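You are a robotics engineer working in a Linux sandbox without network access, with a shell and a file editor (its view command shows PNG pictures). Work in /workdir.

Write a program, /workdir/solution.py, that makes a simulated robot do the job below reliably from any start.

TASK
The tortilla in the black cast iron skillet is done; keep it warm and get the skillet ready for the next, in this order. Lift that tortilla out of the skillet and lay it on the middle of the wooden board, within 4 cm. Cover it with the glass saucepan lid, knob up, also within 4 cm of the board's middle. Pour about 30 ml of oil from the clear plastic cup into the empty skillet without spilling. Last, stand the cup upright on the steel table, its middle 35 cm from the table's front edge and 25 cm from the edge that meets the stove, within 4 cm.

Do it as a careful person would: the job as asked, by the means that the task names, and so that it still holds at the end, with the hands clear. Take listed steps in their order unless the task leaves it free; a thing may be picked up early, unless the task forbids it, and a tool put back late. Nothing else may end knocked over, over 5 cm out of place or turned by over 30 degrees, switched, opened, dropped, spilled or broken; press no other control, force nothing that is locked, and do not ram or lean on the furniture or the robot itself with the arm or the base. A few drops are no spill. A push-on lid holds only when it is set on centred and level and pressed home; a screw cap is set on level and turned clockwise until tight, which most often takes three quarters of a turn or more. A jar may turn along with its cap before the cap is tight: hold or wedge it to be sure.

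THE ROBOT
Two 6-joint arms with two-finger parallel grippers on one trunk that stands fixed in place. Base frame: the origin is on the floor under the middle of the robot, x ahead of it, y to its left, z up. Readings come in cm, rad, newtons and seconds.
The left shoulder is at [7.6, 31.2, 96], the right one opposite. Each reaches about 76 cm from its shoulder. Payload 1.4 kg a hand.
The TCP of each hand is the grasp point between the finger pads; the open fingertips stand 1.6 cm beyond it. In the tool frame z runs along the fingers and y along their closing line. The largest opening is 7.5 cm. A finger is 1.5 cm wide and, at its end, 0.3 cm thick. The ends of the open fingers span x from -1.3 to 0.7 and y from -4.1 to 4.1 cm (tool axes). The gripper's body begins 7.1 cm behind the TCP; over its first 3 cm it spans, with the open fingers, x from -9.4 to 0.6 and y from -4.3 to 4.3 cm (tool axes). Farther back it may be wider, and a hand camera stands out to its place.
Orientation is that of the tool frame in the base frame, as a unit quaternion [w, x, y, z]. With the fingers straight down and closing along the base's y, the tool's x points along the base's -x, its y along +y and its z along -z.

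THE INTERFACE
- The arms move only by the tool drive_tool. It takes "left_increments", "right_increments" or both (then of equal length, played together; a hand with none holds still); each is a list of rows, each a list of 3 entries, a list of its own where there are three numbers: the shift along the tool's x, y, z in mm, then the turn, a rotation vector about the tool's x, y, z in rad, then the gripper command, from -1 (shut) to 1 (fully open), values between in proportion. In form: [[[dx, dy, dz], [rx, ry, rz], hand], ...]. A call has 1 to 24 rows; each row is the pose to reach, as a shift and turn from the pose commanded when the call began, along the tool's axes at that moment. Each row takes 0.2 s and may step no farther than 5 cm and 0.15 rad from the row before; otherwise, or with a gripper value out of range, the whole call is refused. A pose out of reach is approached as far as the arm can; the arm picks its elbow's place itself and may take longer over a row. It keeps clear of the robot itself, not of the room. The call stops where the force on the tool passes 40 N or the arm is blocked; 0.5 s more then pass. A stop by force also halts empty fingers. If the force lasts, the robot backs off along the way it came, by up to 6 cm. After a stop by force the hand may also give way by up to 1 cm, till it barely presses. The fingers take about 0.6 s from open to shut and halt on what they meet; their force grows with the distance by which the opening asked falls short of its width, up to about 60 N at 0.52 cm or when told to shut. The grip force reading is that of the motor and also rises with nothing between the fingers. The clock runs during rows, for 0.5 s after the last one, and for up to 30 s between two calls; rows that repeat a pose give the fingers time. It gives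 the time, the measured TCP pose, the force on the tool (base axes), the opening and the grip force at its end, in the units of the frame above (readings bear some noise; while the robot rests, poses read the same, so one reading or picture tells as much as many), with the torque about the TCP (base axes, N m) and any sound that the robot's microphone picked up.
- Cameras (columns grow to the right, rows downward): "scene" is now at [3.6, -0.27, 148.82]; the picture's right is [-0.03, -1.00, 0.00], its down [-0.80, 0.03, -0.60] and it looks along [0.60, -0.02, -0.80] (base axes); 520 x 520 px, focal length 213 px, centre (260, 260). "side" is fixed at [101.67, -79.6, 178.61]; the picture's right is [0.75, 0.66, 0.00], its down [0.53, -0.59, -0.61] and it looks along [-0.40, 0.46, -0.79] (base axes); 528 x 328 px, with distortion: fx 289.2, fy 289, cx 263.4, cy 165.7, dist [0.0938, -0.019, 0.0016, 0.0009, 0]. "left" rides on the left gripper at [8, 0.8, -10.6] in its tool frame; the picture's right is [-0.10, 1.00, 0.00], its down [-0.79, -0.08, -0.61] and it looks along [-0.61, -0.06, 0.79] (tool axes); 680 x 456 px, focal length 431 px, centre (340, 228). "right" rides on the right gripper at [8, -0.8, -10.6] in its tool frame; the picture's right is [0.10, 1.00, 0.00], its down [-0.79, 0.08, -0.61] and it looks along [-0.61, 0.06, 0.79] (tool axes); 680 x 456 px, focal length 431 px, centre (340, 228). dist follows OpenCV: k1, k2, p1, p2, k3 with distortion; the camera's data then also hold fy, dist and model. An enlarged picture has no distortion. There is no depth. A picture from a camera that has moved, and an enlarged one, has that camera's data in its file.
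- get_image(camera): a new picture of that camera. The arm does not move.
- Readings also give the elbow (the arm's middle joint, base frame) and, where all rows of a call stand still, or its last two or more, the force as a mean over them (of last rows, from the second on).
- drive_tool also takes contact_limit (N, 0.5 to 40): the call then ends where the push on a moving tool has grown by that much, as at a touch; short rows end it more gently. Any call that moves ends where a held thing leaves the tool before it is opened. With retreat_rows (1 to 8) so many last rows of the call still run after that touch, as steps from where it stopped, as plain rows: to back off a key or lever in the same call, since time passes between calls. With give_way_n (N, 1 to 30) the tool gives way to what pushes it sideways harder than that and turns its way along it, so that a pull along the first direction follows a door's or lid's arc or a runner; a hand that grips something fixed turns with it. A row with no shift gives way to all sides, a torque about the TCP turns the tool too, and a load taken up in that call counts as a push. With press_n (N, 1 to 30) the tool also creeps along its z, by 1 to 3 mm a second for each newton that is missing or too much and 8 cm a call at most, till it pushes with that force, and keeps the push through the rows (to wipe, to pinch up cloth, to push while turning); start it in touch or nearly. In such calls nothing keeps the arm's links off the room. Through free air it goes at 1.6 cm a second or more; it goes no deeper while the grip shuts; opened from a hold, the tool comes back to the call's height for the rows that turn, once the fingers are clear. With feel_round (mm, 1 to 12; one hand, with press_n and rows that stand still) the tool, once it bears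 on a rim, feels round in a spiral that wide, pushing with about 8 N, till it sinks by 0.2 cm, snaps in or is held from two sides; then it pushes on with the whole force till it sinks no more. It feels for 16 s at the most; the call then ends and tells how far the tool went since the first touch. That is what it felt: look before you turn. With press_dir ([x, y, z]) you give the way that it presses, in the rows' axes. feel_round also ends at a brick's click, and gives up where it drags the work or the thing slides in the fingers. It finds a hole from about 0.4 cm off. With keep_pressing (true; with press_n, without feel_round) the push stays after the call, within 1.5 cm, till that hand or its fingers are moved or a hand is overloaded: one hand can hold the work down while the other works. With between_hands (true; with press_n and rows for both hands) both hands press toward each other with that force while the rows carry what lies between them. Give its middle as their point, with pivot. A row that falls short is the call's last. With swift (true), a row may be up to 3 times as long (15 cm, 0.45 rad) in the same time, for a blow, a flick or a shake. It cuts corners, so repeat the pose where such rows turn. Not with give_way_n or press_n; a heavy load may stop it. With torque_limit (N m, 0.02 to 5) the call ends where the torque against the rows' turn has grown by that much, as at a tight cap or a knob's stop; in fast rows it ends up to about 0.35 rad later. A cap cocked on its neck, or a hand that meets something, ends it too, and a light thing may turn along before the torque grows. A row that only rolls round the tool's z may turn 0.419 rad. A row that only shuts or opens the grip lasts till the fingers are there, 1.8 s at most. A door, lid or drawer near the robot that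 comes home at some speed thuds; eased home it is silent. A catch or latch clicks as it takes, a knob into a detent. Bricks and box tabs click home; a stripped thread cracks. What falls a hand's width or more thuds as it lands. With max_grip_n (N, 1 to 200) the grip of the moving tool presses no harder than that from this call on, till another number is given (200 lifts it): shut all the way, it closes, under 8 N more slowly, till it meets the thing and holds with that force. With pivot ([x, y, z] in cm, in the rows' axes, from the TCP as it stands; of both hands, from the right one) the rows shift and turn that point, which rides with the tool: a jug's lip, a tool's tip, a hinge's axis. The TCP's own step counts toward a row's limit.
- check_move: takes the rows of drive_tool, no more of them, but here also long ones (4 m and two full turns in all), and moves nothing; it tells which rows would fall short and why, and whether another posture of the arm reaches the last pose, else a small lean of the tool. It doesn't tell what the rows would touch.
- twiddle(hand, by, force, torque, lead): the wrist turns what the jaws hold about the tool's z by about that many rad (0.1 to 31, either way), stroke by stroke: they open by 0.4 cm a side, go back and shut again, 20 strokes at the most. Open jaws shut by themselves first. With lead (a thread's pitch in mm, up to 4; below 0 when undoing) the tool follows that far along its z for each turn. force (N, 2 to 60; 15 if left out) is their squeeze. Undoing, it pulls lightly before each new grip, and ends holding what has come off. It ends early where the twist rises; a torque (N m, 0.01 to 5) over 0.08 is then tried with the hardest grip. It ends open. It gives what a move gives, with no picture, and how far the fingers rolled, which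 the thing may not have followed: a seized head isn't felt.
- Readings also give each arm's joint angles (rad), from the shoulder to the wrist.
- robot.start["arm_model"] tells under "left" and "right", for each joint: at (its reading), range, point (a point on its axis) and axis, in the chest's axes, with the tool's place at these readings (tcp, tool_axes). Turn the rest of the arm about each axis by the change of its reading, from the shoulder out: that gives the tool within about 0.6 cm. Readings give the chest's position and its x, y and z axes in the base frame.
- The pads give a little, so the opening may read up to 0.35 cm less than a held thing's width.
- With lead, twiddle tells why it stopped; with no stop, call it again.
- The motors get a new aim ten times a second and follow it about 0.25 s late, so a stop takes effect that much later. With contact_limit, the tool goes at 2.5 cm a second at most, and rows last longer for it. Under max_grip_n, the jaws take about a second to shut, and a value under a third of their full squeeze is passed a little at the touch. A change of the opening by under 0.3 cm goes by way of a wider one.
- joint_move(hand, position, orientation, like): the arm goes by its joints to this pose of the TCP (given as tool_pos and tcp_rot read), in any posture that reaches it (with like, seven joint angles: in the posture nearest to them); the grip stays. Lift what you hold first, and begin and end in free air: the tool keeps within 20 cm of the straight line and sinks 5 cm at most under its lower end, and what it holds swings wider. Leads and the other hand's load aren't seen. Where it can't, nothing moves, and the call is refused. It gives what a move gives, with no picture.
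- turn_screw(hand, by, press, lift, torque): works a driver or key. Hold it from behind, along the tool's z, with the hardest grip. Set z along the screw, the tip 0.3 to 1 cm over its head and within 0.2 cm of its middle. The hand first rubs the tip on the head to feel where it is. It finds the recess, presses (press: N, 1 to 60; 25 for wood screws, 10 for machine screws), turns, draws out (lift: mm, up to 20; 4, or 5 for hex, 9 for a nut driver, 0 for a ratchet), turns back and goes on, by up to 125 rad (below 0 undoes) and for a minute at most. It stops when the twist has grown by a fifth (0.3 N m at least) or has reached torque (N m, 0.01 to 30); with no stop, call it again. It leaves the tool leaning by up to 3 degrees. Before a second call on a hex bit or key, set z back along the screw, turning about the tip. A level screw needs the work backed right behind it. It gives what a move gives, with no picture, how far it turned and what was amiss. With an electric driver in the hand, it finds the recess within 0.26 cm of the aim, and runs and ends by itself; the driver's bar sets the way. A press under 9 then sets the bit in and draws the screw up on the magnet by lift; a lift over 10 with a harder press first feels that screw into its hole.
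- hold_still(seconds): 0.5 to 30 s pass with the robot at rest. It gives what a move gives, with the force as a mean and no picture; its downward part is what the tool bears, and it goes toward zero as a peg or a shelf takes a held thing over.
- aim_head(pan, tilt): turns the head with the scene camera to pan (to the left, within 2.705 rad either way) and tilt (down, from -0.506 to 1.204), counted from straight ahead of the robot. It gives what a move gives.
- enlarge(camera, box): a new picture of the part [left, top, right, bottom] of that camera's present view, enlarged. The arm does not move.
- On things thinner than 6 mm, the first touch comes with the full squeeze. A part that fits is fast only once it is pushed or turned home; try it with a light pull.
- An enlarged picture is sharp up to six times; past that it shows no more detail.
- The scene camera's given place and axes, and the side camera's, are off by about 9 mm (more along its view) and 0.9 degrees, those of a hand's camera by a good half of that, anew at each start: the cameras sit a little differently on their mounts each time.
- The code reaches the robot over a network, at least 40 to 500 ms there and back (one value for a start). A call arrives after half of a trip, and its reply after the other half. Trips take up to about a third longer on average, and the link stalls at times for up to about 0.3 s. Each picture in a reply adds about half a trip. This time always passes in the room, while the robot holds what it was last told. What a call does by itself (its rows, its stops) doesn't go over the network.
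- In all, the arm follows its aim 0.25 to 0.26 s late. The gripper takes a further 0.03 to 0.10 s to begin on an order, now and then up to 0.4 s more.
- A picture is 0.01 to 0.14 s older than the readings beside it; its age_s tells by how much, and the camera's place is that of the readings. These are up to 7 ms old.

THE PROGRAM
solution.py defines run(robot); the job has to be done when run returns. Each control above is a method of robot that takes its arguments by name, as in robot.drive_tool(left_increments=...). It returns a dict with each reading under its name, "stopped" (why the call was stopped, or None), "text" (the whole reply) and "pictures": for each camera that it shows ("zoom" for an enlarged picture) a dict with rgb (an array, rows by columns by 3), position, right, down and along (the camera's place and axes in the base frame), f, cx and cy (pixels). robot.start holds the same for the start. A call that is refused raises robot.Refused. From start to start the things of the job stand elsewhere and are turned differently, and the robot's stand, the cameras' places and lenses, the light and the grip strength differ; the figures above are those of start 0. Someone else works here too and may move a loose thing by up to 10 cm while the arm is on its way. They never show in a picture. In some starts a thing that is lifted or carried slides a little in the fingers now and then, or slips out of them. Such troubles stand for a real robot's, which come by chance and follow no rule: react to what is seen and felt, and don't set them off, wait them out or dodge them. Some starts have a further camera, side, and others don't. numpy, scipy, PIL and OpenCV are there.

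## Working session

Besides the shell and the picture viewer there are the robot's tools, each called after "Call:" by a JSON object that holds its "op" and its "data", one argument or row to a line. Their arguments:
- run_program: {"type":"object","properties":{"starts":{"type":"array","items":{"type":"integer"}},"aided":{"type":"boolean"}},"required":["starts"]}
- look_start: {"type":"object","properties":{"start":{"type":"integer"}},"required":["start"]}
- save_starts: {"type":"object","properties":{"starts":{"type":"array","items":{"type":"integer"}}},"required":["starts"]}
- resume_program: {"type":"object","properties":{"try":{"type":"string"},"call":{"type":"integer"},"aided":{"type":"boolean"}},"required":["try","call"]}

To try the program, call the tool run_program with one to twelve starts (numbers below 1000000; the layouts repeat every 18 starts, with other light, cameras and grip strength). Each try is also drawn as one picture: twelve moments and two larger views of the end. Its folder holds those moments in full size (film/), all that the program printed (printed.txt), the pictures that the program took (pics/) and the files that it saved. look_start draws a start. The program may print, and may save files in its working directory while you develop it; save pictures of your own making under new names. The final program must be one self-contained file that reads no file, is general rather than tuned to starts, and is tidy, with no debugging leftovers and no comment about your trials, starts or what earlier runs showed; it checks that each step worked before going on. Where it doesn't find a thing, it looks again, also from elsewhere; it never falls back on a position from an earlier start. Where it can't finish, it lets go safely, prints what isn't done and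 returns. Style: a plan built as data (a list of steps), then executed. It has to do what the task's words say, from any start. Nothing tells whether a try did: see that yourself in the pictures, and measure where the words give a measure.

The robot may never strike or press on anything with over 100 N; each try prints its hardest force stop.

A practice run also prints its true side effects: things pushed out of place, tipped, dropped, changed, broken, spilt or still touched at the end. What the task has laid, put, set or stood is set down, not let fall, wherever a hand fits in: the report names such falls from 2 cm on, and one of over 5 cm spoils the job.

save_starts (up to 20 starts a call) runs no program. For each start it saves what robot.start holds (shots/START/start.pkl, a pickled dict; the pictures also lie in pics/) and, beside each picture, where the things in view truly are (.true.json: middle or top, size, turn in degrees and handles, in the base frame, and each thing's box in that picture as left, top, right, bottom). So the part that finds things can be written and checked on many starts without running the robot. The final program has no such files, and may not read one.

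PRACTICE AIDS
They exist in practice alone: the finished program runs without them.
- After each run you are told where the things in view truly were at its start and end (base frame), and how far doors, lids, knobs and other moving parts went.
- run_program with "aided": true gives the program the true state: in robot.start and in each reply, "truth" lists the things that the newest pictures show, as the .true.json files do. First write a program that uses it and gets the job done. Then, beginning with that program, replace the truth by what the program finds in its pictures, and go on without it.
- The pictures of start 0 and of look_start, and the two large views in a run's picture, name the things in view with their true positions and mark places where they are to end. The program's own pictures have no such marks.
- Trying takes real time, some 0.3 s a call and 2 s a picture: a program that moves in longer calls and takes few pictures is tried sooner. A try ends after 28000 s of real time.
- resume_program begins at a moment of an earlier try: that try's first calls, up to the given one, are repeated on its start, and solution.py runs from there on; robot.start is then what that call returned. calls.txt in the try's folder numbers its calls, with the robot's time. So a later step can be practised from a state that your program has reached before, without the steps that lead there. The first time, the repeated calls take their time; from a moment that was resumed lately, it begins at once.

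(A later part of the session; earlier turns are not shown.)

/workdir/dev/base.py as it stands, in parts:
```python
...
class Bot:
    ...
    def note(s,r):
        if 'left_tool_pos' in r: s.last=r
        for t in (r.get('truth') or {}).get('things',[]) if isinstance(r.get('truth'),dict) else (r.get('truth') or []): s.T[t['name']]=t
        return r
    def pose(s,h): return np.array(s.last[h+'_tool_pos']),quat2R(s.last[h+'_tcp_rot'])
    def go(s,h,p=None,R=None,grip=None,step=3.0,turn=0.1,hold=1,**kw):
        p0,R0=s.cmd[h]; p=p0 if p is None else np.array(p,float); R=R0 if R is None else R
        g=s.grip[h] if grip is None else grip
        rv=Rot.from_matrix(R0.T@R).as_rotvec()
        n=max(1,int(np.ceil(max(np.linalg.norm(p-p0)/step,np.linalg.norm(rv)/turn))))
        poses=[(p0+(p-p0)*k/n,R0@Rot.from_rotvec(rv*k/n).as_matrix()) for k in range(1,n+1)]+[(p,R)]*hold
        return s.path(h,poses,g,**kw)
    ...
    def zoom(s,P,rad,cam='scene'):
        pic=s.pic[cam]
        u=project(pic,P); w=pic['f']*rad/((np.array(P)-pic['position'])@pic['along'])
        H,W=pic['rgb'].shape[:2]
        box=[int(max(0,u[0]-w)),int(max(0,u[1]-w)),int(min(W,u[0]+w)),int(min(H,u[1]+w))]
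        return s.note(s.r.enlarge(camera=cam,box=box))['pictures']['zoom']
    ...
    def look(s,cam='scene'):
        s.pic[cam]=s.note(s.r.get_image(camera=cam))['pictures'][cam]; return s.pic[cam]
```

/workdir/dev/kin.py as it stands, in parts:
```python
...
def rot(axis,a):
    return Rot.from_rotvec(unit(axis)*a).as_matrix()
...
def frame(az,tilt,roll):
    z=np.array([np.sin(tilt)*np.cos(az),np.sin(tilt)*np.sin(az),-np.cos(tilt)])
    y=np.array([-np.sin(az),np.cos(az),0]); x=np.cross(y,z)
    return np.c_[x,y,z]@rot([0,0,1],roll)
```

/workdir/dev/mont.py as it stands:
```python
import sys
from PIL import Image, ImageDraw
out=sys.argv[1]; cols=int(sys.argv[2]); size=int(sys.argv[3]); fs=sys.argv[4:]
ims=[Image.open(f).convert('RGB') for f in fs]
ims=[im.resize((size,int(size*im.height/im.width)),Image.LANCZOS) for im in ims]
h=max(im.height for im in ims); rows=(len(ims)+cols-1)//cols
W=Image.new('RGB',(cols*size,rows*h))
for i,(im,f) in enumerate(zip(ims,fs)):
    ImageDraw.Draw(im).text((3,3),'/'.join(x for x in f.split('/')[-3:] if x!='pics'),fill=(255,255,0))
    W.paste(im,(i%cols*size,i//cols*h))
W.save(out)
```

Call:
{"op": "run_program", "data": {
  "starts": [0],
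  "aided": true
}}

```text
start 0: the program ran to its end; ended at 21 s after 20 calls; force stops 0; side effects: none; picture: runs/003_start0/film.png
truly, at the start (base frame, cm): tortilla middle [56.0, -42.5, 90.6], its own corners [[59.5, -48.6, 90.6], [62.0, -39.1, 90.6], [52.5, -36.4, 90.6], [49.9, -46.0, 90.6]], 100% lying open; board top [44.0, -8.0, 92.2], turned -90.0 degrees; saucepan lid middle [44.1, 29.1, 92.9], turned 1.0 degrees; deli cup middle [68.1, -8.7, 93.8], turned 8.0 degrees; cast iron skillet middle [59.0, -48.3, 93.4], turned -59.0 degrees; steel table top [70.0, 48.1, 90.0], turned -90.0 degrees; hot plate knob middle [48.2, -44.0, 80.0], turned to 180.0 degrees (shut 0.0, open 180.0); wooden board middle [44.0, -8.0, 91.1], turned -90.0 degrees; middle drawer middle [46.9, 48.2, 75.4], slid to 0.0 (shut 0.0, open 38.0); cooler handle middle [60.7, 59.5, 100.0], turned to 112.0 degrees (shut 112.0, open 0.0); offset spatula middle [42.0, 74.9, 91.4], turned -90.0 degrees; right drawer middle [46.9, 0.9, 75.4], slid to 0.0 (shut 0.0, open 38.0)
truly, at the end (base frame, cm): tortilla middle [56.9, -42.7, 90.6], its own corners [[60.4, -48.9, 90.6], [62.9, -39.3, 90.6], [53.4, -36.6, 90.6], [50.8, -46.2, 90.6]], 100% lying open; board top [44.0, -8.0, 92.2], turned -90.0 degrees; saucepan lid middle [44.1, 29.1, 92.9], turned 1.0 degrees; deli cup middle [68.1, -8.7, 93.8], turned 8.0 degrees; cast iron skillet middle [59.0, -48.3, 93.4], turned -59.0 degrees; steel table top [70.0, 48.1, 90.0], turned -90.0 degrees; hot plate knob middle [48.2, -44.0, 80.0], turned to 180.0 degrees (shut 0.0, open 180.0); middle drawer middle [46.9, 48.2, 75.4], slid to 0.0 (shut 0.0, open 38.0); wooden board middle [44.0, -8.0, 91.1],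 turned -90.0 degrees; cooler handle middle [60.7, 59.5, 100.0], turned to 112.0 degrees (shut 112.0, open 0.0); offset spatula middle [42.0, 74.9, 91.4], turned -90.0 degrees; hot plate lid middle [82.2, -68.1, 89.3], turned -90.0 degrees; hot plate ring middle [82.2, -68.1, 89.2], turned -90.0 degrees
truly, parts that move: hot plate knob turns from 0 (shut) to 180 (open) degrees: 180 at the start, 180 to 180 on the way, 180 at the end; middle drawer slides from 0 (shut) to 380 (open) mm: 0 at the start, 0 to 0 on the way, 0 at the end; cooler handle turns from 112 (shut) to 0 (open) degrees: 112 at the start, 112 to 112 on the way, 112 at the end; right drawer slides from 0 (shut) to 380 (open) mm: 0 at the start, 0 to 0 on the way, 0 at the end
ft_mean force: [-0.18, -0.12, 0.03]
left_moment: [0.01, -0.01, -0.01]
left_finger_gap: 7.49
left_finger_force: 0.0
left_joint angles: [-0.632, 0.024, 0.0, 1.585, 1.531, 1.58, -0.627]
left_elbow: [8.1, 31.61, 122.39]
right_tool_pos: [54.04, -42.24, 92.19]
right_tcp_rot: [0.176, 0.12, 0.977, -0.019]
right_contact_force: [-1.0, -0.5, 0.7]
right_mean force: [-0.86, -0.06, 2.39]
right_moment: [0.03, 0.04, 0.05]
right_finger_gap: 4.9
right_finger_force: 0.1
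right_joint angles: [-0.251, 0.756, 0.0, 1.014, 1.016, 1.564, -0.005]
right_elbow: [25.51, -35.0, 115.22]
right joints allow a turn about the tool's z of: [2.094, -2.094]
chest position: [-0.0, 0.01, 95.99]
chest axes: [[1.0, 0.0, 0.0], [0.0, 1.0, 0.0], [0.0, 0.0, 1.0]]
head pan, tilt: [-0.401, 0.85]
  TORT [56.0, -42.5, 90.6] 90.6 1.0 [[59.5, -48.6, 90.6], [62.0, -39.1, 90.6], [52.5, -36.4, 90.6], [49.9, -46.0, 90.6]]
t=14.6 right cmd [ 54.04 -42.24  92.19] at [ 55.15 -42.48  91.92] dR [-0.85 -2.14 -0.  ] F [-1.6, 0.9, 5.1] gap 0.0 45.3
time: 14.6
left_tool_pos: [23.62, 46.29, 103.44]
left_tcp_rot: [-0.002, -0.003, 1.0, 0.004]
left_contact_force: [0.5, -0.8, -0.4]
left_mean force: [0.23, -0.22, -0.07]
left_moment: [0.01, 0.04, 0.0]
left_finger_gap: 7.49
left_finger_force: 0.0
left_joint angles: [-0.632, 0.024, 0.0, 1.585, 1.531, 1.58, -0.627]
left_elbow: [8.1, 31.61, 122.39]
right_tool_pos: [55.15, -42.48, 91.92]
right_tcp_rot: [0.195, 0.119, 0.973, -0.024]
right_contact_force: [-1.6, 0.9, 5.1]
right_mean force: [-1.58, 0.06, 4.04]
right_moment: [0.0, 0.05, 0.03]
right_finger_gap: 0.0
right_finger_force: 45.3
right_joint angles: [-0.25, 0.764, 0.0, 1.018, 0.963, 1.567, -0.005]
right_elbow: [25.59, -35.0, 115.09]
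right joints allow a turn about the tool's z of: [2.094, -2.094]
chest position: [-0.01, 0.01, 95.99]
chest axes: [[1.0, 0.0, 0.0001], [0.0, 1.0, 0.0], [-0.0001, 0.0, 1.0]]
head pan, tilt: [-0.401, 0.85]
  TORT [57.1, -42.8, 90.6] 90.6 1.0 [[60.6, -48.9, 90.6], [63.1, -39.3, 90.6], [53.6, -36.6, 90.6], [51.0, -46.2, 90.6]]
t=17.2 right cmd [ 55.15 -42.48  96.92] at [ 54.82 -42.4   95.04] dR [ 0.52  2.18 -0.06] F [-6.7, 1.4, -1.9] gap 0.0 46.0
  TORT [56.9, -42.7, 90.6] 90.6 1.0 [[60.4, -48.9, 90.6], [62.9, -39.3, 90.6], [53.4, -36.6, 90.6], [50.8, -46.2, 90.6]]
t=20.4 right cmd [ 53.09 -41.77 108.  ] at [ 53.3  -41.93 106.86] dR [ 0.29  0.66 -0.06] F [-1.4, -0.2, 1.6] gap 0.0 46.1
  TORT [56.9, -42.7, 90.6] 90.6 1.0 [[60.4, -48.9, 90.6], [62.9, -39.3, 90.6], [53.4, -36.6, 90.6], [50.8, -46.2, 90.6]]
```

```bash
cd /workdir; grep -E "^t=|TORT|STOP" runs/003_start0/printed.txt | cut -c1-200; cat runs/003_start0/calls.txt; python3 dev/mont.py pics/a.png 3 560 $(ls runs/003_start0/pics/*.png | grep -v 000_ | grep -v scene)
```

```text
t=1.9 right cmd [ 29.   -37.72 102.  ] at [ 29.03 -37.6  101.94] dR [0.   0.   0.11] F [-2.1, -0.2, -2.6] gap 7.49 0.0
t=6.0 right cmd [ 49.21 -40.8  104.  ] at [ 49.03 -40.94 104.34] dR [ 0.23 -0.11  0.08] F [-3.5, -0.6, -1.9] gap 4.9 0.0
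t=8.1 right cmd [ 53.09 -41.77  94.  ] at [ 53.13 -42.01  94.79] dR [ 0.16 -0.56  0.2 ] F [0.6, -0.6, 1.4] gap 4.9 0.0
t=11.3 right cmd [ 53.09 -41.77  94.  ] at [ 54.04 -42.24  92.19] dR [ 0.19 -0.45  0.08] F [-1.0, -0.5, 0.7] gap 4.9 0.1
  TORT [56.0, -42.5, 90.6] 90.6 1.0 [[59.5, -48.6, 90.6], [62.0, -39.1, 90.6], [52.5, -36.4, 90.6], [49.9, -46.0, 90.6]]
t=14.6 right cmd [ 54.04 -42.24  92.19] at [ 55.15 -42.48  91.92] dR [-0.85 -2.14 -0.  ] F [-1.6, 0.9, 5.1] gap 0.0 45.3
  TORT [57.1, -42.8, 90.6] 90.6 1.0 [[60.6, -48.9, 90.6], [63.1, -39.3, 90.6], [53.6, -36.6, 90.6], [51.0, -46.2, 90.6]]
t=17.2 right cmd [ 55.15 -42.48  96.92] at [ 54.82 -42.4   95.04] dR [ 0.52  2.18 -0.06] F [-6.7, 1.4, -1.9] gap 0.0 46.0
  TORT [56.9, -42.7, 90.6] 90.6 1.0 [[60.4, -48.9, 90.6], [62.9, -39.3, 90.6], [53.4, -36.6, 90.6], [50.8, -46.2, 90.6]]
t=20.4 right cmd [ 53.09 -41.77 108.  ] at [ 53.3  -41.93 106.86] dR [ 0.29  0.66 -0.06] F [-1.4, -0.2, 1.6] gap 0.0 46.1
  TORT [56.9, -42.7, 90.6] 90.6 1.0 [[60.4, -48.9, 90.6], [62.9, -39.3, 90.6], [53.4, -36.6, 90.6], [50.8, -46.2, 90.6]]
1 1.9 s drive_tool
2 3.3 s aim_head
3 3.5 s get_image
4 6.0 s drive_tool
5 6.2 s get_image
6 8.1 s drive_tool
7 8.3 s get_image
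8 8.6 s enlarge
9 11.3 s drive_tool
10 11.5 s get_image
11 11.8 s enlarge
12 14.6 s drive_tool
13 14.8 s get_image
14 15.2 s enlarge
15 17.2 s drive_tool
16 17.4 s get_image
17 17.7 s enlarge
18 20.4 s drive_tool
19 20.6 s get_image
20 21.0 s enlarge
```

View /workdir/pics/a.png

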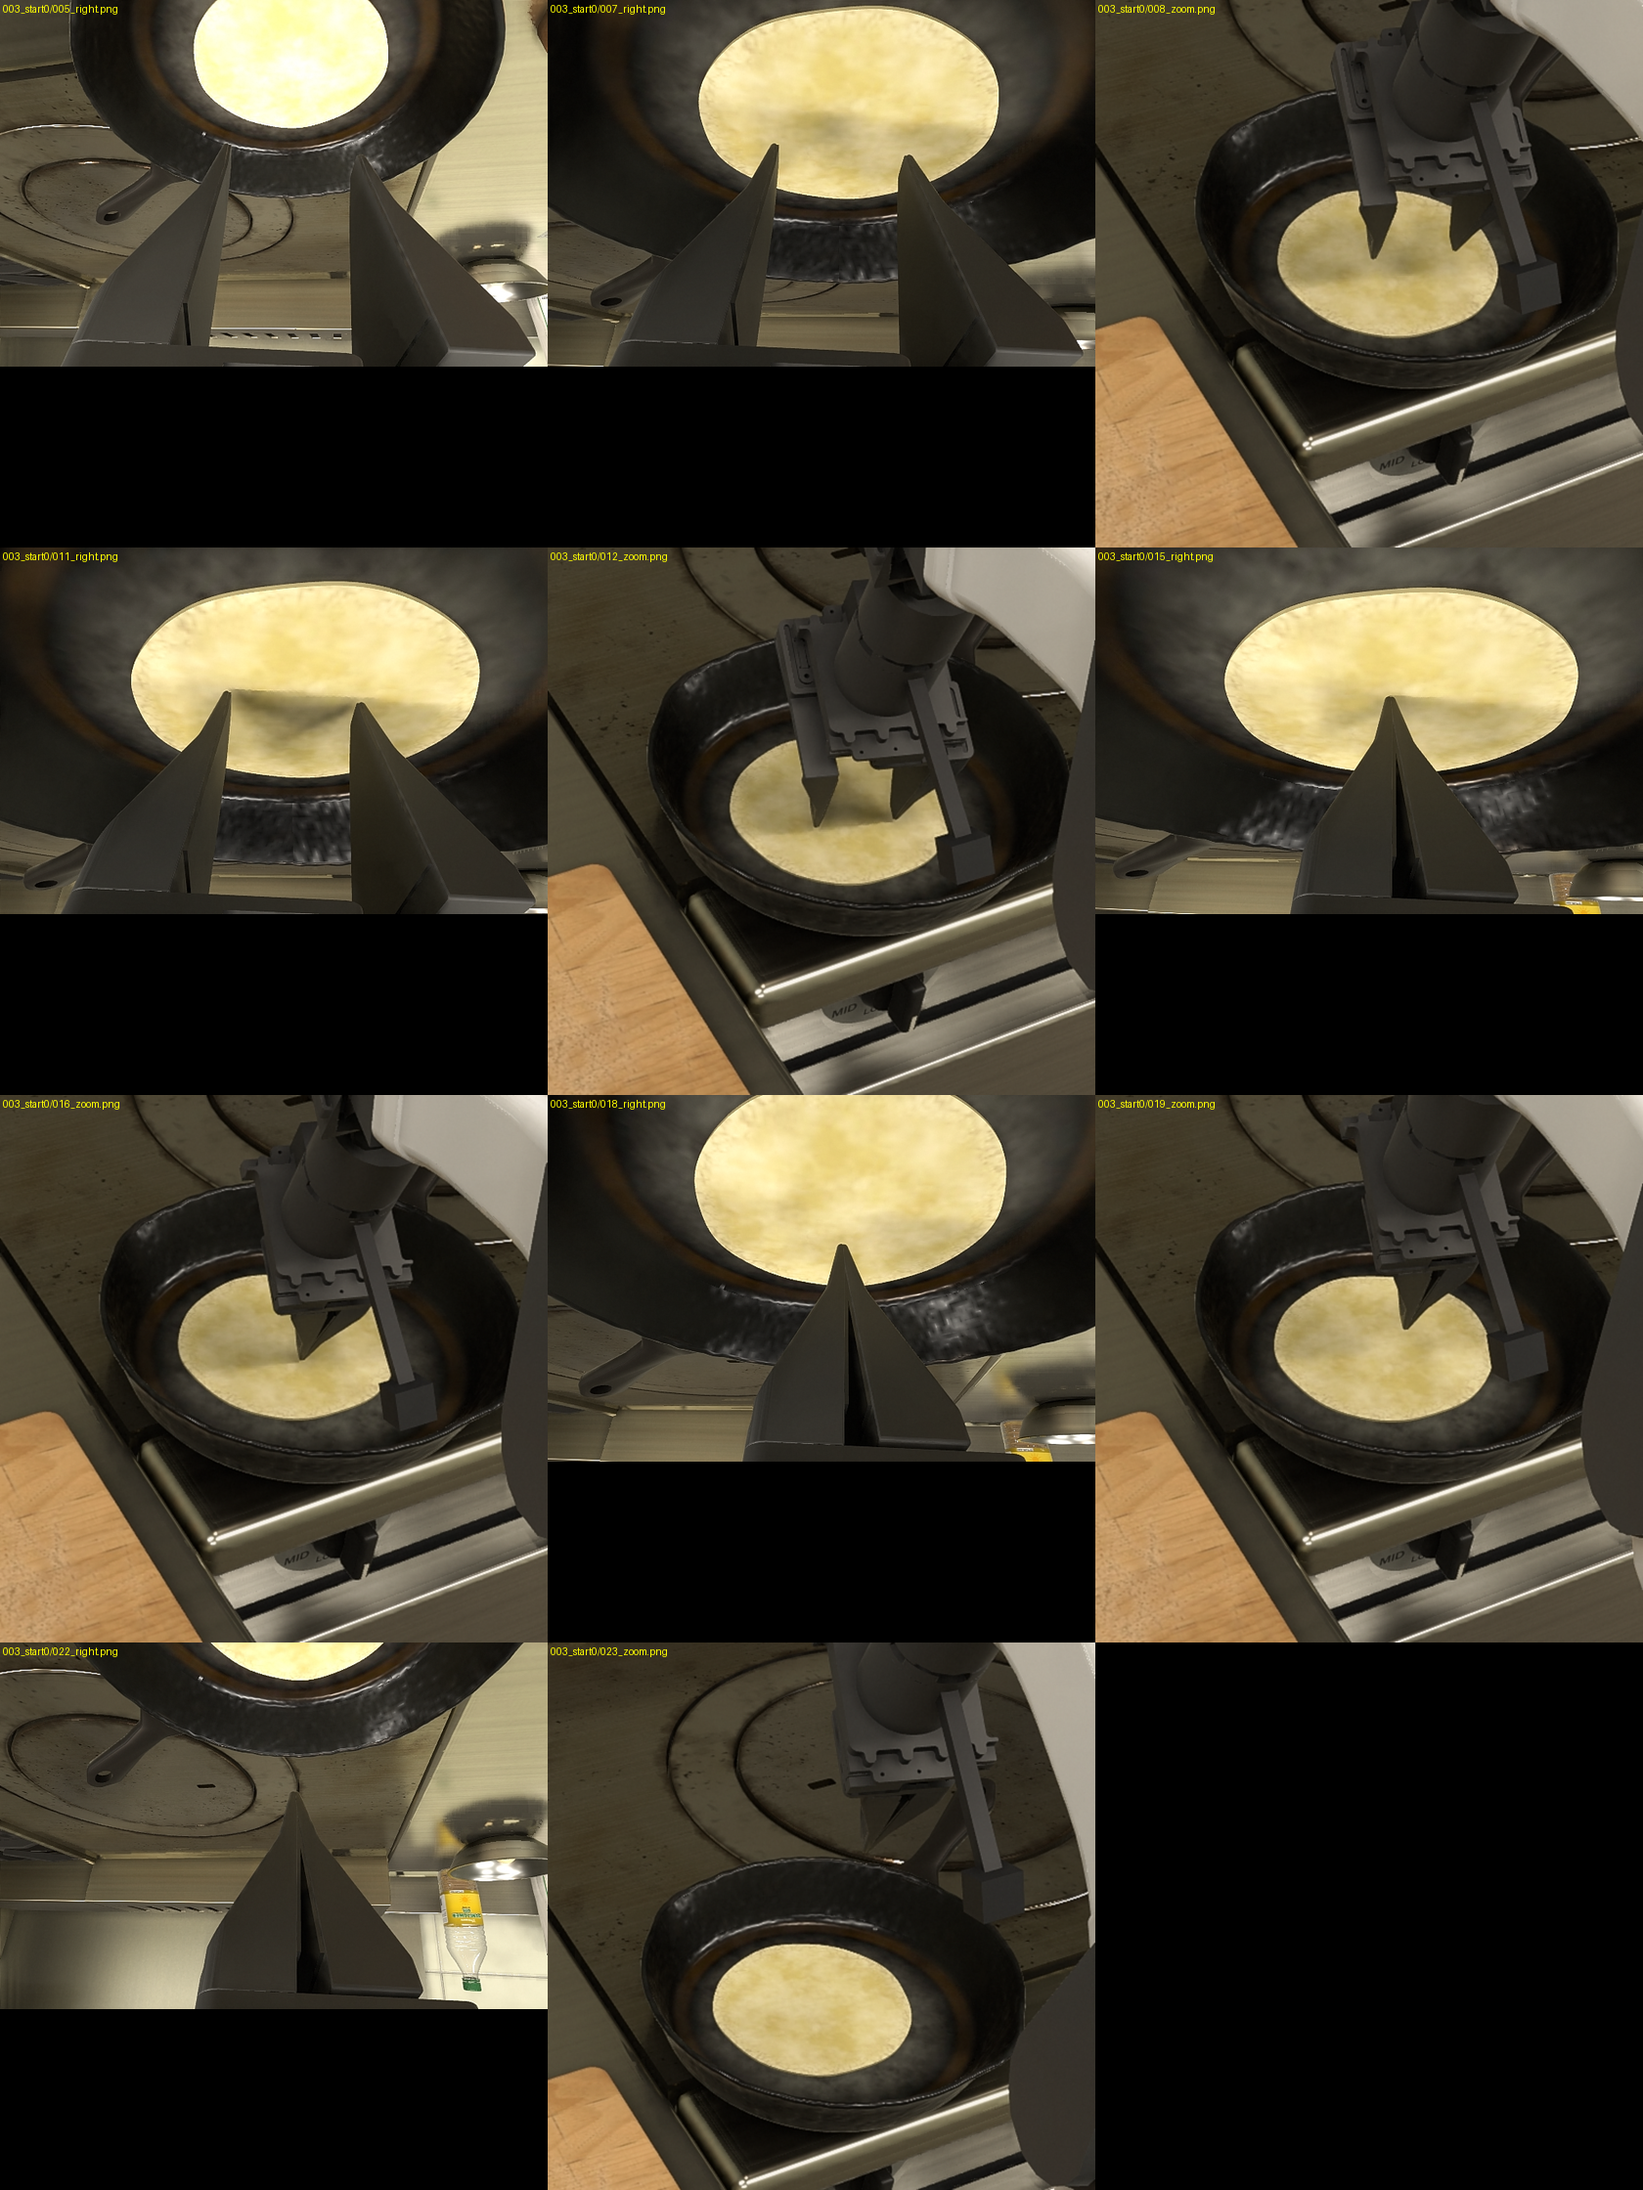

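```bash
cd /workdir/dev; cat > e2.py <<'E'
D=np.radians
def tort(b):
    t=b.T['tortilla']; print('  TORT',t['centre'],t['top_z'],t['lies_open'],t['own_corners']); return t
def run(robot):
    b=Bot(robot); h='right'
    p,R=b.pose(h)
    b.go(h,[p[0],p[1],102])
    b.note(robot.aim_head(pan=-0.4,tilt=0.85)); b.look()
    for back,side,op,F in [(3,0,1,8),(3,0,1,15),(0,6,0.6,5),(0,6,0.6,10)]:
        print('=== variant',back,side,op,F)
        c=np.array(b.T['tortilla']['centre']); az=np.arctan2(c[1]+30,c[0]-6)
        u=np.array([np.cos(az),np.sin(az),0]); v=np.array([-u[1],u[0],0])
        R=frame(az,D(20),0)
        g=c-back*u+side*v
        b.go(h,np.r_[g[:2],101],R,grip=op)
        b.go(h,np.r_[g[:2],93],R)
        dn=list(map(float,R.T@[0,0,-1]))
        r=b.go(h,hold=8,press_n=F,press_dir=dn)
        b.look('right'); tort(b)
        b.cmd[h]=b.pose(h)
        r=b.go(h,hold=8,press_n=F,press_dir=dn,grip=-1)
        b.cmd[h]=b.pose(h)
        b.look('right'); tort(b)
        b.go(h,b.cmd[h][0]+[0,0,7],step=1)
        b.zoom(c,18); t=tort(b)
        if t['top_z']>92: break
E
cat kin.py base.py e2.py > ../solution.py
```

```text
(no output)
```

Call:
{"op": "run_program", "data": {
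  "starts": [0],
  "aided": true
}}

```text
start 0: the program ran to its end; ended at 21 s after 11 calls; force stops 0; side effects: tortilla is still touched; picture: runs/004_start0/film.png
truly, at the start (base frame, cm): tortilla middle [56.0, -42.5, 90.6], its own corners [[59.5, -48.6, 90.6], [62.0, -39.1, 90.6], [52.5, -36.4, 90.6], [49.9, -46.0, 90.6]], 100% lying open; board top [44.0, -8.0, 92.2], turned -90.0 degrees; saucepan lid middle [44.1, 29.1, 92.9], turned 1.0 degrees; deli cup middle [68.1, -8.7, 93.8], turned 8.0 degrees; cast iron skillet middle [59.0, -48.3, 93.4], turned -59.0 degrees; steel table top [70.0, 48.1, 90.0], turned -90.0 degrees; hot plate knob middle [48.2, -44.0, 80.0], turned to 180.0 degrees (shut 0.0, open 180.0); wooden board middle [44.0, -8.0, 91.1], turned -90.0 degrees; middle drawer middle [46.9, 48.2, 75.4], slid to 0.0 (shut 0.0, open 38.0); cooler handle middle [60.7, 59.5, 100.0], turned to 112.0 degrees (shut 112.0, open 0.0); offset spatula middle [42.0, 74.9, 91.4], turned -90.0 degrees; right drawer middle [46.9, 0.9, 75.4], slid to 0.0 (shut 0.0, open 38.0)
truly, at the end (base frame, cm): tortilla middle [56.2, -43.0, 93.1], its own corners [[59.1, -47.9, 91.6], [60.8, -40.4, 90.7], [51.1, -41.3, 91.8], [51.5, -42.2, 93.0]], 53% lying open; board top [44.0, -8.0, 92.2], turned -90.0 degrees; saucepan lid middle [44.1, 29.1, 92.9], turned 1.0 degrees; deli cup middle [68.1, -8.7, 93.8], turned 8.0 degrees; cast iron skillet middle [59.0, -48.3, 93.4], turned -59.0 degrees; steel table top [70.0, 48.1, 90.0], turned -90.0 degrees; hot plate knob middle [48.2, -44.0, 80.0], turned to 180.0 degrees (shut 0.0, open 180.0); wooden board middle [44.0, -8.0, 91.1], turned -90.0 degrees; middle drawer middle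 [46.9, 48.2, 75.4], slid to 0.0 (shut 0.0, open 38.0); hot plate lid middle [82.2, -68.1, 89.3], turned -90.0 degrees; hot plate ring middle [82.2, -68.1, 89.2], turned -90.0 degrees; cooler handle middle [60.7, 59.5, 100.0], turned to 112.0 degrees (shut 112.0, open 0.0); offset spatula middle [42.0, 74.9, 91.4], turned -90.0 degrees
truly, parts that move: hot plate knob turns from 0 (shut) to 180 (open) degrees: 180 at the start, 180 to 180 on the way, 180 at the end; middle drawer slides from 0 (shut) to 380 (open) mm: 0 at the start, 0 to 0 on the way, 0 at the end; cooler handle turns from 112 (shut) to 0 (open) degrees: 112 at the start, 112 to 112 on the way, 112 at the end; right drawer slides from 0 (shut) to 380 (open) mm: 0 at the start, 0 to 0 on the way, 0 at the end
t=1.9 right cmd [ 29.   -37.72 102.  ] at [ 29.03 -37.6  101.94] dR [0.   0.   0.11] F [-2.1, -0.2, -2.6] gap 7.49 0.0
=== variant 3 0 1 8
t=6.4 right cmd [ 53.09 -41.77 101.  ] at [ 52.63 -41.86 100.82] dR [0.66 1.37 0.01] F [-0.6, -1.4, 0.0] gap 7.49 0.0
t=7.9 right cmd [ 53.09 -41.77  93.  ] at [ 53.27 -41.97  94.08] dR [-0.2  -1.8   0.05] F [-12.5, 2.7, -3.3] gap 7.49 0.1
t=10.4 right cmd [ 53.09 -41.77  93.  ] at [ 53.89 -42.25  91.96] dR [-0.87 -2.56 -0.06] F [6.9, -1.7, 7.0] gap 7.49 0.1
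  TORT [56.7, -42.8, 90.6] 90.6 1.0 [[60.3, -48.8, 90.6], [62.6, -39.2, 90.6], [53.0, -36.7, 90.6], [50.7, -46.4, 90.6]]
t=18.1 right cmd [ 53.89 -42.25  91.96] at [ 55.08 -42.61  91.79] dR [-1.31 -3.98 -0.05] F [1.6, -1.0, 10.8] gap 0.63 15.1
  TORT [57.6, -43.3, 91.4] 93.7 0.7 [[60.6, -48.8, 90.7], [62.9, -40.4, 90.6], [53.2, -40.0, 90.7], [52.9, -42.8, 90.6]]
t=20.8 right cmd [ 55.08 -42.61  98.79] at [ 53.81 -42.34  94.97] dR [ 1.72  6.17 -0.05] F [-6.9, 2.5, -1.7] gap 0.32 59.8
  TORT [56.2, -43.0, 93.1] 97.1 0.53 [[59.1, -47.9, 91.6], [60.8, -40.4, 90.7], [51.1, -41.3, 91.8], [51.5, -42.2, 93.0]]
```

```bash
cd /workdir; cat runs/004_start0/calls.txt; python3 dev/mont.py pics/a.png 3 450 $(ls runs/004_start0/pics/*.png | grep -v 000_ | grep -v scene)
```

```text
1 1.9 s drive_tool
2 3.3 s aim_head
3 3.5 s get_image
4 6.4 s drive_tool
5 7.9 s drive_tool
6 10.4 s drive_tool
7 10.7 s get_image
8 18.1 s drive_tool
9 18.3 s get_image
10 20.8 s drive_tool
11 21.0 s enlarge
```

View /workdir/pics/a.png

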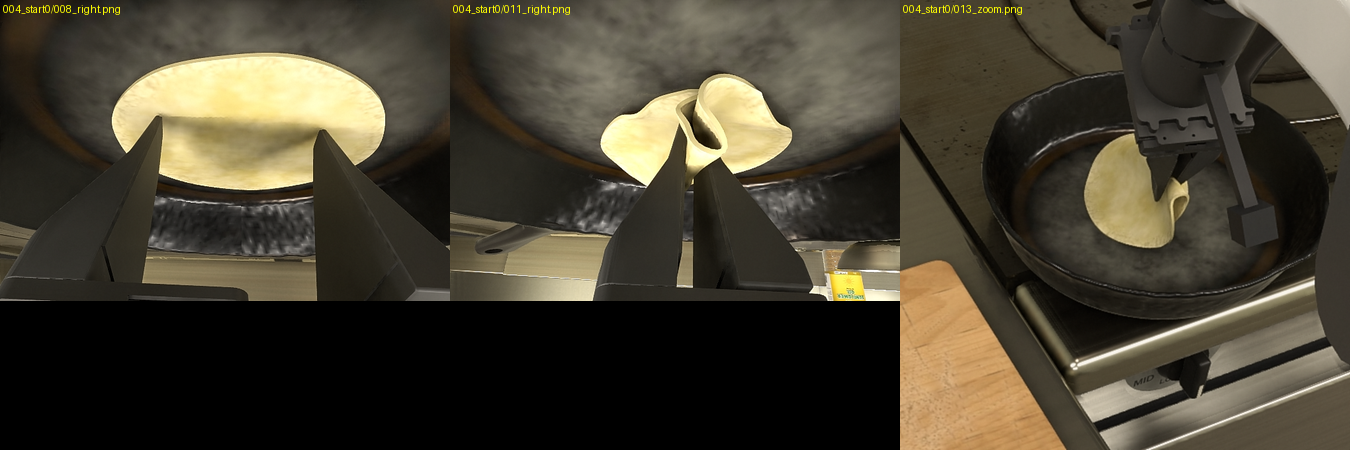

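```bash
cd /workdir/dev; cat > e3.py <<'E'
D=np.radians
def tort(b):
    t=b.T['tortilla']; print('  TORT',t['centre'],t['top_z'],t['lies_open'],t['own_corners']); return t
def run(robot):
    b=Bot(robot); h='right'
    b.last=robot.hold_still(seconds=0.5); b.cmd[h]=b.pose(h); b.grip[h]=-1
    b.look()
    p,R=b.pose(h); az=np.arctan2(p[1]+30,p[0]-6)
    b.go(h,[p[0]-2,p[1],108],frame(az,D(30),0),step=1.5)
    b.zoom(b.pose(h)[0],18); tort(b); b.look('right')
    az=np.arctan2(-8+30,44-6)
    b.go(h,[42,-9,108],frame(az,D(20),0),step=2)
    b.zoom(b.pose(h)[0],18); tort(b)
    b.go(h,[42,-9,97],step=1)
    b.zoom([44,-8,93],18); tort(b)
    b.go(h,[42,-9,94],step=1)
    b.zoom([44,-8,93],18); tort(b)
    b.go(h,grip=1,hold=4)
    b.zoom([44,-8,93],18); tort(b)
    b.go(h,[40,-10,104],step=1)
    b.zoom([44,-8,93],18); tort(b)
    b.go(h,[30,-35,104])
    b.zoom([44,-8,93],18); tort(b)
E
cat kin.py base.py e3.py > ../solution.py
```

```text
(no output)
```

Call:
{"op": "resume_program", "data": {
  "try": "004_start0",
  "call": 10,
  "aided": true
}}

```text
start 0: the program ran to its end; ended at 45 s after 17 calls; force stops 0; side effects: none; picture: runs/005_start0/film.png
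truly, at the start (base frame, cm): tortilla middle [56.0, -42.5, 90.6], its own corners [[59.5, -48.6, 90.6], [62.0, -39.1, 90.6], [52.5, -36.4, 90.6], [49.9, -46.0, 90.6]], 100% lying open; board top [44.0, -8.0, 92.2], turned -90.0 degrees; saucepan lid middle [44.1, 29.1, 92.9], turned 1.0 degrees; deli cup middle [68.1, -8.7, 93.8], turned 8.0 degrees; cast iron skillet middle [59.0, -48.3, 93.4], turned -59.0 degrees; steel table top [70.0, 48.1, 90.0], turned -90.0 degrees; hot plate knob middle [48.2, -44.0, 80.0], turned to 180.0 degrees (shut 0.0, open 180.0); wooden board middle [44.0, -8.0, 91.1], turned -90.0 degrees; middle drawer middle [46.9, 48.2, 75.4], slid to 0.0 (shut 0.0, open 38.0); cooler handle middle [60.7, 59.5, 100.0], turned to 112.0 degrees (shut 112.0, open 0.0); offset spatula middle [42.0, 74.9, 91.4], turned -90.0 degrees; right drawer middle [46.9, 0.9, 75.4], slid to 0.0 (shut 0.0, open 38.0)
truly, at the end (base frame, cm): tortilla middle [44.7, -8.5, 92.5], its own corners [[51.4, -10.6, 92.3], [46.7, -1.9, 92.3], [38.0, -6.6, 92.3], [42.5, -15.0, 92.5]], 100% lying open; board top [44.0, -8.0, 92.2], turned -90.0 degrees; saucepan lid middle [44.1, 29.1, 92.9], turned 1.0 degrees; deli cup middle [68.1, -8.7, 93.8], turned 8.0 degrees; cast iron skillet middle [59.0, -48.3, 93.4], turned -59.0 degrees; steel table top [70.0, 48.1, 90.0], turned -90.0 degrees; hot plate knob middle [48.2, -44.0, 80.0], turned to 180.0 degrees (shut 0.0, open 180.0); wooden board middle [44.0, -8.0, 91.1], turned -90.0 degrees; middle drawer middle [46.9, 48.2, 75.4], slid to 0.0 (shut 0.0, open 38.0); cooler handle middle [60.7, 59.5, 100.0], turned to 112.0 degrees (shut 112.0, open 0.0); offset spatula middle [42.0, 74.9, 91.4], turned -90.0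 degrees
truly, parts that move: hot plate knob turns from 0 (shut) to 180 (open) degrees: 180 at the start, 180 to 180 on the way, 180 at the end; middle drawer slides from 0 (shut) to 380 (open) mm: 0 at the start, 0 to 0 on the way, 0 at the end; cooler handle turns from 112 (shut) to 0 (open) degrees: 112 at the start, 112 to 112 on the way, 112 at the end; right drawer slides from 0 (shut) to 380 (open) mm: 0 at the start, 0 to 0 on the way, 0 at the end
t=25.0 right cmd [ 51.81 -42.33 108.  ] at [ 52.04 -42.27 107.55] dR [ 0.44  0.86 -0.09] F [7.1, -1.1, 3.2] gap 0.32 59.9
  TORT [54.6, -43.3, 106.0] 109.5 0.35 [[57.3, -48.2, 105.4], [59.5, -42.0, 103.3], [49.7, -41.7, 104.0], [50.1, -42.1, 105.4]]
t=29.9 right cmd [ 42.  -9. 108.] at [ 42.4  -11.04 108.3 ] dR [ 0.76 -0.55 -2.83] F [-1.6, -1.4, -0.7] gap 0.32 60.1
  TORT [44.5, -9.6, 106.2] 110.5 0.37 [[49.8, -11.4, 105.2], [46.9, -5.6, 102.8], [39.6, -11.8, 105.0], [40.3, -11.6, 106.3]]
t=33.3 right cmd [42. -9. 97.] at [ 42.53 -10.78  96.68] dR [ 0.13  0.49 -2.89] F [4.8, 1.5, 1.0] gap 0.32 60.1
  TORT [44.4, -9.1, 94.8] 98.9 0.53 [[49.9, -10.8, 93.2], [46.1, -4.1, 92.3], [39.5, -11.3, 93.5], [40.5, -11.5, 94.7]]
t=35.2 right cmd [42. -9. 94.] at [ 42.76 -10.67  94.32] dR [ 0.95 -0.73 -2.93] F [3.5, 2.0, 3.3] gap 0.32 60.0
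  TORT [44.7, -9.0, 93.2] 96.5 0.67 [[50.4, -11.4, 92.3], [46.6, -3.4, 92.3], [39.2, -10.0, 92.3], [41.1, -11.7, 92.5]]
t=37.6 right cmd [42. -9. 94.] at [ 42.74 -10.67  94.31] dR [ 0.87 -0.66 -2.57] F [0.9, -0.2, 0.0] gap 7.49 0.0
  TORT [44.7, -8.5, 92.5] 93.5 1.0 [[51.4, -10.6, 92.3], [46.7, -1.9, 92.3], [38.0, -6.6, 92.3], [42.5, -15.0, 92.5]]
t=41.1 right cmd [ 40. -10. 104.] at [ 40.67 -11.67 103.47] dR [ 0.27  0.02 -2.29] F [0.7, -0.4, -1.7] gap 7.49 0.0
  TORT [44.7, -8.5, 92.5] 93.5 1.0 [[51.4, -10.6, 92.3], [46.7, -1.9, 92.3], [38.0, -6.6, 92.3], [42.5, -15.0, 92.5]]
t=44.1 right cmd [ 30. -35. 104.] at [ 29.81 -36.44 103.63] dR [ 0.27 -0.7  -2.55] F [2.3, -0.1, 1.3] gap 7.49 0.1
  TORT [44.7, -8.5, 92.5] 93.5 1.0 [[51.4, -10.6, 92.3], [46.7, -1.9, 92.3], [38.0, -6.6, 92.3], [42.5, -15.0, 92.5]]
```

```bash
cd /workdir; ls runs dev; python3 dev/mont.py pics/a.png 4 380 $(ls runs/005_start0/pics/*zoom.png | tail -7)
```

```text
dev:
base.py
e1.py
e2.py
e3.py
kin.py
mont.py

runs:
002_start0
003_start0
004_start0
005_start0
```

View /workdir/pics/a.png

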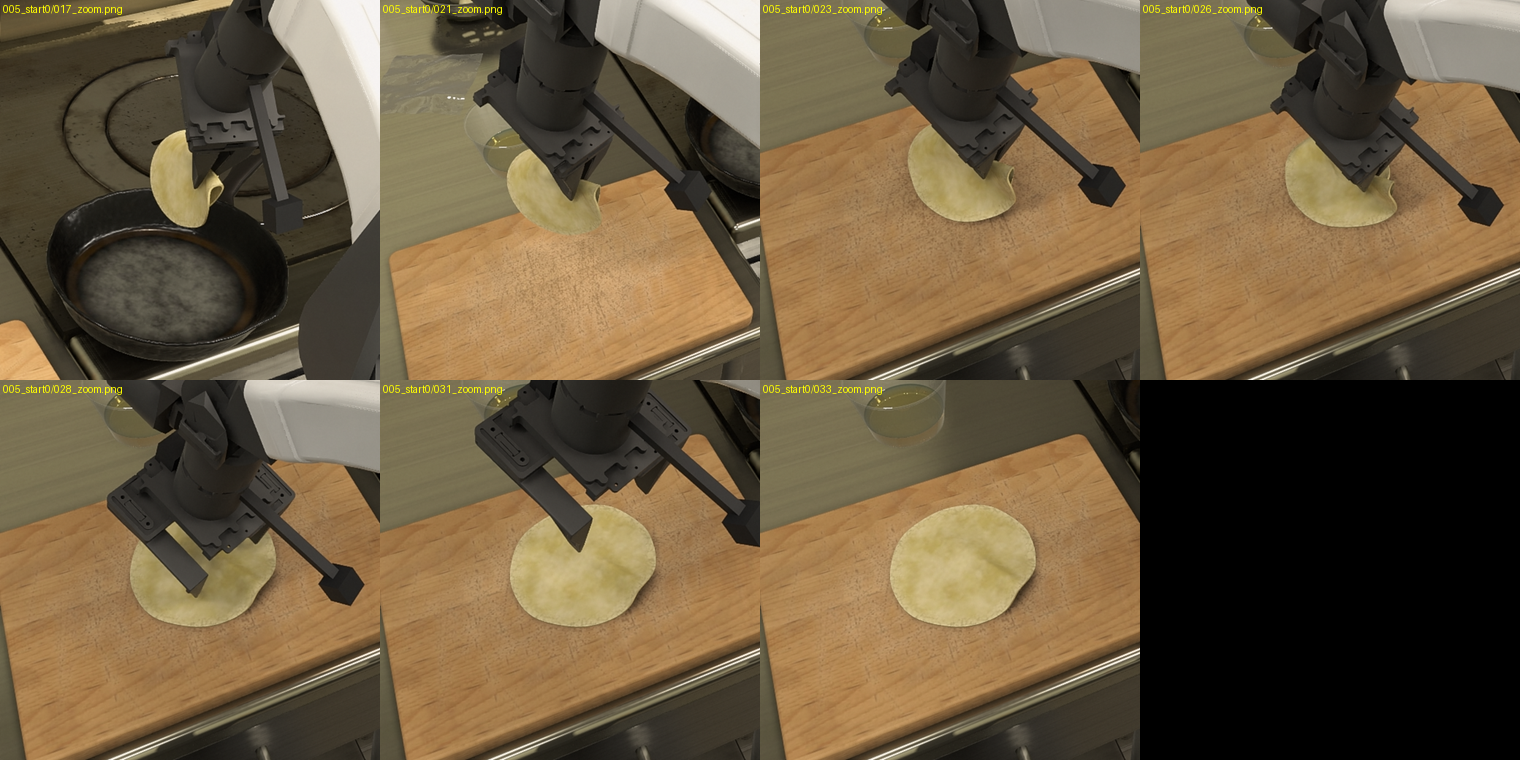

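```bash
cd /workdir/dev; cat > vis0.py <<'E'
import json,numpy as np,cv2
from PIL import Image
np.set_printoptions(precision=2,suppress=True,linewidth=200)
def load(f):
    f=f.replace('.png','')
    d=json.load(open(f+'.json')); d={k:(np.array(v) if isinstance(v,list) else v) for k,v in d.items()}
    d['rgb']=np.array(Image.open(f+'.png').convert('RGB')); return d
def project(pic,P):
    d=np.asarray(P,float)-pic['position']; z=d@pic['along']
    return np.stack([pic['cx']+pic['f']*(d@pic['right'])/z,pic['cy']+pic['f']*(d@pic['down'])/z],-1)
def onplane(pic,uv,z):
    uv=np.asarray(uv,float)
    d=pic['along']+((uv[...,0:1]-pic['cx'])*pic['right']+(uv[...,1:2]-pic['cy'])*pic['down'])/pic['f']
    return pic['position']+d*((z-pic['position'][2])/d[...,2:3])
def circle(c,r,n=90):
    a=np.linspace(0,2*np.pi,n,endpoint=False); return np.array(c)+r*np.c_[np.cos(a),np.sin(a),0*a]
def topview(pic,c,half,z,px=20):
    g=np.arange(-half,half,1/px)
    P=np.stack([c[0]-g[:,None]+0*g[None],c[1]-g[None]+0*g[:,None],z+0*g[:,None]*g[None]],-1)
    uv=project(pic,P).astype(np.float32)
    return cv2.remap(pic['rgb'],uv[...,0],uv[...,1],cv2.INTER_CUBIC)
E
python3 - <<'E'
from vis0 import *
from scipy.optimize import least_squares
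p=load('../runs/002_start0/pics/009_zoom'); k=520/700
def fit(pts,z):
    P=onplane(p,(np.array(pts)-[700,0])*k,z)[:,:2]
    r=least_squares(lambda v:np.linalg.norm(P-v[:2],axis=1)-v[2],[68,-8,5]); return r.x,np.abs(r.fun).max()
rim=[(858,240),(1068,94),(1278,220),(1060,368),(900,150),(1230,135),(920,325),(1220,318)]
print('rim',fit(rim,97.7))
oil=[(920,392),(1085,274),(1236,372),(1075,482),(960,310),(1195,305),(960,452),(1200,440)]
for z in (91.4,91.6,91.8,92,92.2,92.5): print('oil',z,fit(oil,z))
bot=[(1075,523),(960,485),(1200,477),(1010,514),(1140,514),(1222,440),(940,452)]
print('bot',fit(bot,90))
p=load('../runs/002_start0/pics/010_zoom')
def fit(pts,z,o):
    P=onplane(p,(np.array(pts)-o)*k,z)[:,:2]
    r=least_squares(lambda v:np.linalg.norm(P-v[:2],axis=1)-v[2],[*P.mean(0),5]); return r.x,np.abs(r.fun).max()
for z in (90.5,91,91.5): print('lid',z,fit([(144,1180),(480,895),(618,1010),(280,1292),(250,985),(500,1205)],z,[0,700]))
for z in (95,95.3,95.8): print('knob',z,fit([(280,1035),(350,975),(397,1010),(325,1071)],z,[0,700]))
p=load('../runs/002_start0/pics/008_zoom')
for z in (94.5,95,95.5,96): print('pan',z,fit([(350,151),(632,330),(179,265),(470,448),(250,385),(330,425),(440,162),(590,255),(200,335)],z,[0,0]))
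print('tort',fit([(255,320),(345,258),(490,355),(395,415),(440,280),(300,385)],90.6,[0,0]))
print('floor',fit([(205,305),(360,219),(555,360),(260,235),(490,265)],90.8,[0,0]))
E
```

```text
rim (array([69.23, -9.53,  5.99]), np.float64(0.2020383988941168))
oil 91.4 (array([70.  , -9.58,  4.72]), np.float64(0.04182081588368458))
oil 91.6 (array([69.77, -9.56,  4.71]), np.float64(0.04167670671694523))
oil 91.8 (array([69.54, -9.53,  4.69]), np.float64(0.041532597188655096))
oil 92 (array([69.31, -9.5 ,  4.67]), np.float64(0.04138848745592849))
oil 92.2 (array([69.09, -9.48,  4.66]), np.float64(0.04124437745909315))
oil 92.5 (array([68.74, -9.43,  4.63]), np.float64(0.04102821232081588))
bot (array([69.36, -9.5 ,  4.34]), np.float64(0.040770214360786206))
lid 90.5 (array([44.45, 28.85,  9.07]), np.float64(0.33651742979416177))
lid 91 (array([44.1 , 28.59,  9.  ]), np.float64(0.3336626841169288))
lid 91.5 (array([43.76, 28.33,  8.92]), np.float64(0.33080793812640685))
knob 95 (array([44.2 , 28.82,  2.18]), np.float64(0.03294615630025177))
knob 95.3 (array([43.98, 28.66,  2.17]), np.float64(0.03276460143342241))
knob 95.8 (array([43.61, 28.38,  2.15]), np.float64(0.03246200999336457))
pan 94.5 (array([ 57.72, -45.09,  13.6 ]), np.float64(0.3080362626144222))
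pan 95 (array([ 57.23, -44.69,  13.47]), np.float64(0.3052328746744166))
pan 95.5 (array([ 56.74, -44.3 ,  13.35]), np.float64(0.30242948665758007))
pan 96 (array([ 56.25, -43.9 ,  13.23]), np.float64(0.29962609883050995))
tort (array([ 57.62, -44.61,   7.33]), np.float64(0.22283269679610918))
floor (array([ 57.77, -44.97,  10.86]), np.float64(0.08525655267088439))
```

```bash
cd /workdir/dev; python3 - <<'E'
import numpy as np
def held(t,r0=4.25,r1=5.65,H=7.5):
    z=(np.arange(300)+.5)/300*H; r=r0+(r1-r0)*z/H
    d=np.clip((r1-(H-z)/np.tan(t))/r,-1,1)
    return (r*r*(np.arccos(d)-d*np.sqrt(1-d*d))).sum()*H/300
for a in range(40,82,2): print(a,round(held(np.radians(a)),1),end=' | ')
E
cat > e4.py <<'E'
D=np.radians
Z=np.array([0,0,1.])
def cup(b):
    t=b.T['deli cup']; print('  CUP',t); return t
def run(robot):
    b=Bot(robot); h='right'
    b.note(robot.hold_still(seconds=0.5)); b.cmd[h]=b.pose(h); b.grip[h]=1
    b.note(robot.aim_head(pan=-0.3,tilt=0.8)); b.look()
    c=np.array(b.T['deli cup']['centre']); az=np.arctan2(c[1]+30,c[0]-6)+D(5)
    u=np.array([np.cos(az),np.sin(az),0]); v=np.array([-u[1],u[0],0])
    R=rot(u,D(-10))@frame(az,D(55),0)
    print(R)
    g=np.r_[c[:2],96.4]+5.45*v+0.7*u
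    b.go(h,g-10*u+10*Z,R,grip=0)
    b.look('right')
    b.go(h,g-5*R[:,2]+1*Z,R,step=1.5)
    b.cmd[h]=(b.pose(h)[0],b.cmd[h][1])
    b.look('right'); b.zoom(c,14)
    b.go(h,g,R,step=1)
    b.look('right'); b.zoom(c,14); cup(b)
    b.go(h,grip=-1,hold=5)
    b.look('right'); b.zoom(c,14); cup(b)
    b.go(h,g+10*Z-3*u,step=1)
    b.look('right'); b.zoom(c+10*Z,14); cup(b)
E
cat kin.py base.py e4.py > ../solution.py; cat ../runs/005_start0/calls.txt | tail -3
```

```text
40 200.3 | 42 181.0 | 44 162.9 | 46 146.0 | 48 130.2 | 50 115.5 | 52 101.9 | 54 89.3 | 56 77.6 | 58 66.8 | 60 56.8 | 62 47.6 | 64 39.1 | 66 31.4 | 68 24.4 | 70 18.1 | 72 12.6 | 74 7.8 | 76 3.9 | 78 1.0 | 80 0.0 | 25 41.3 s enlarge
26 44.1 s drive_tool
27 44.3 s enlarge
```

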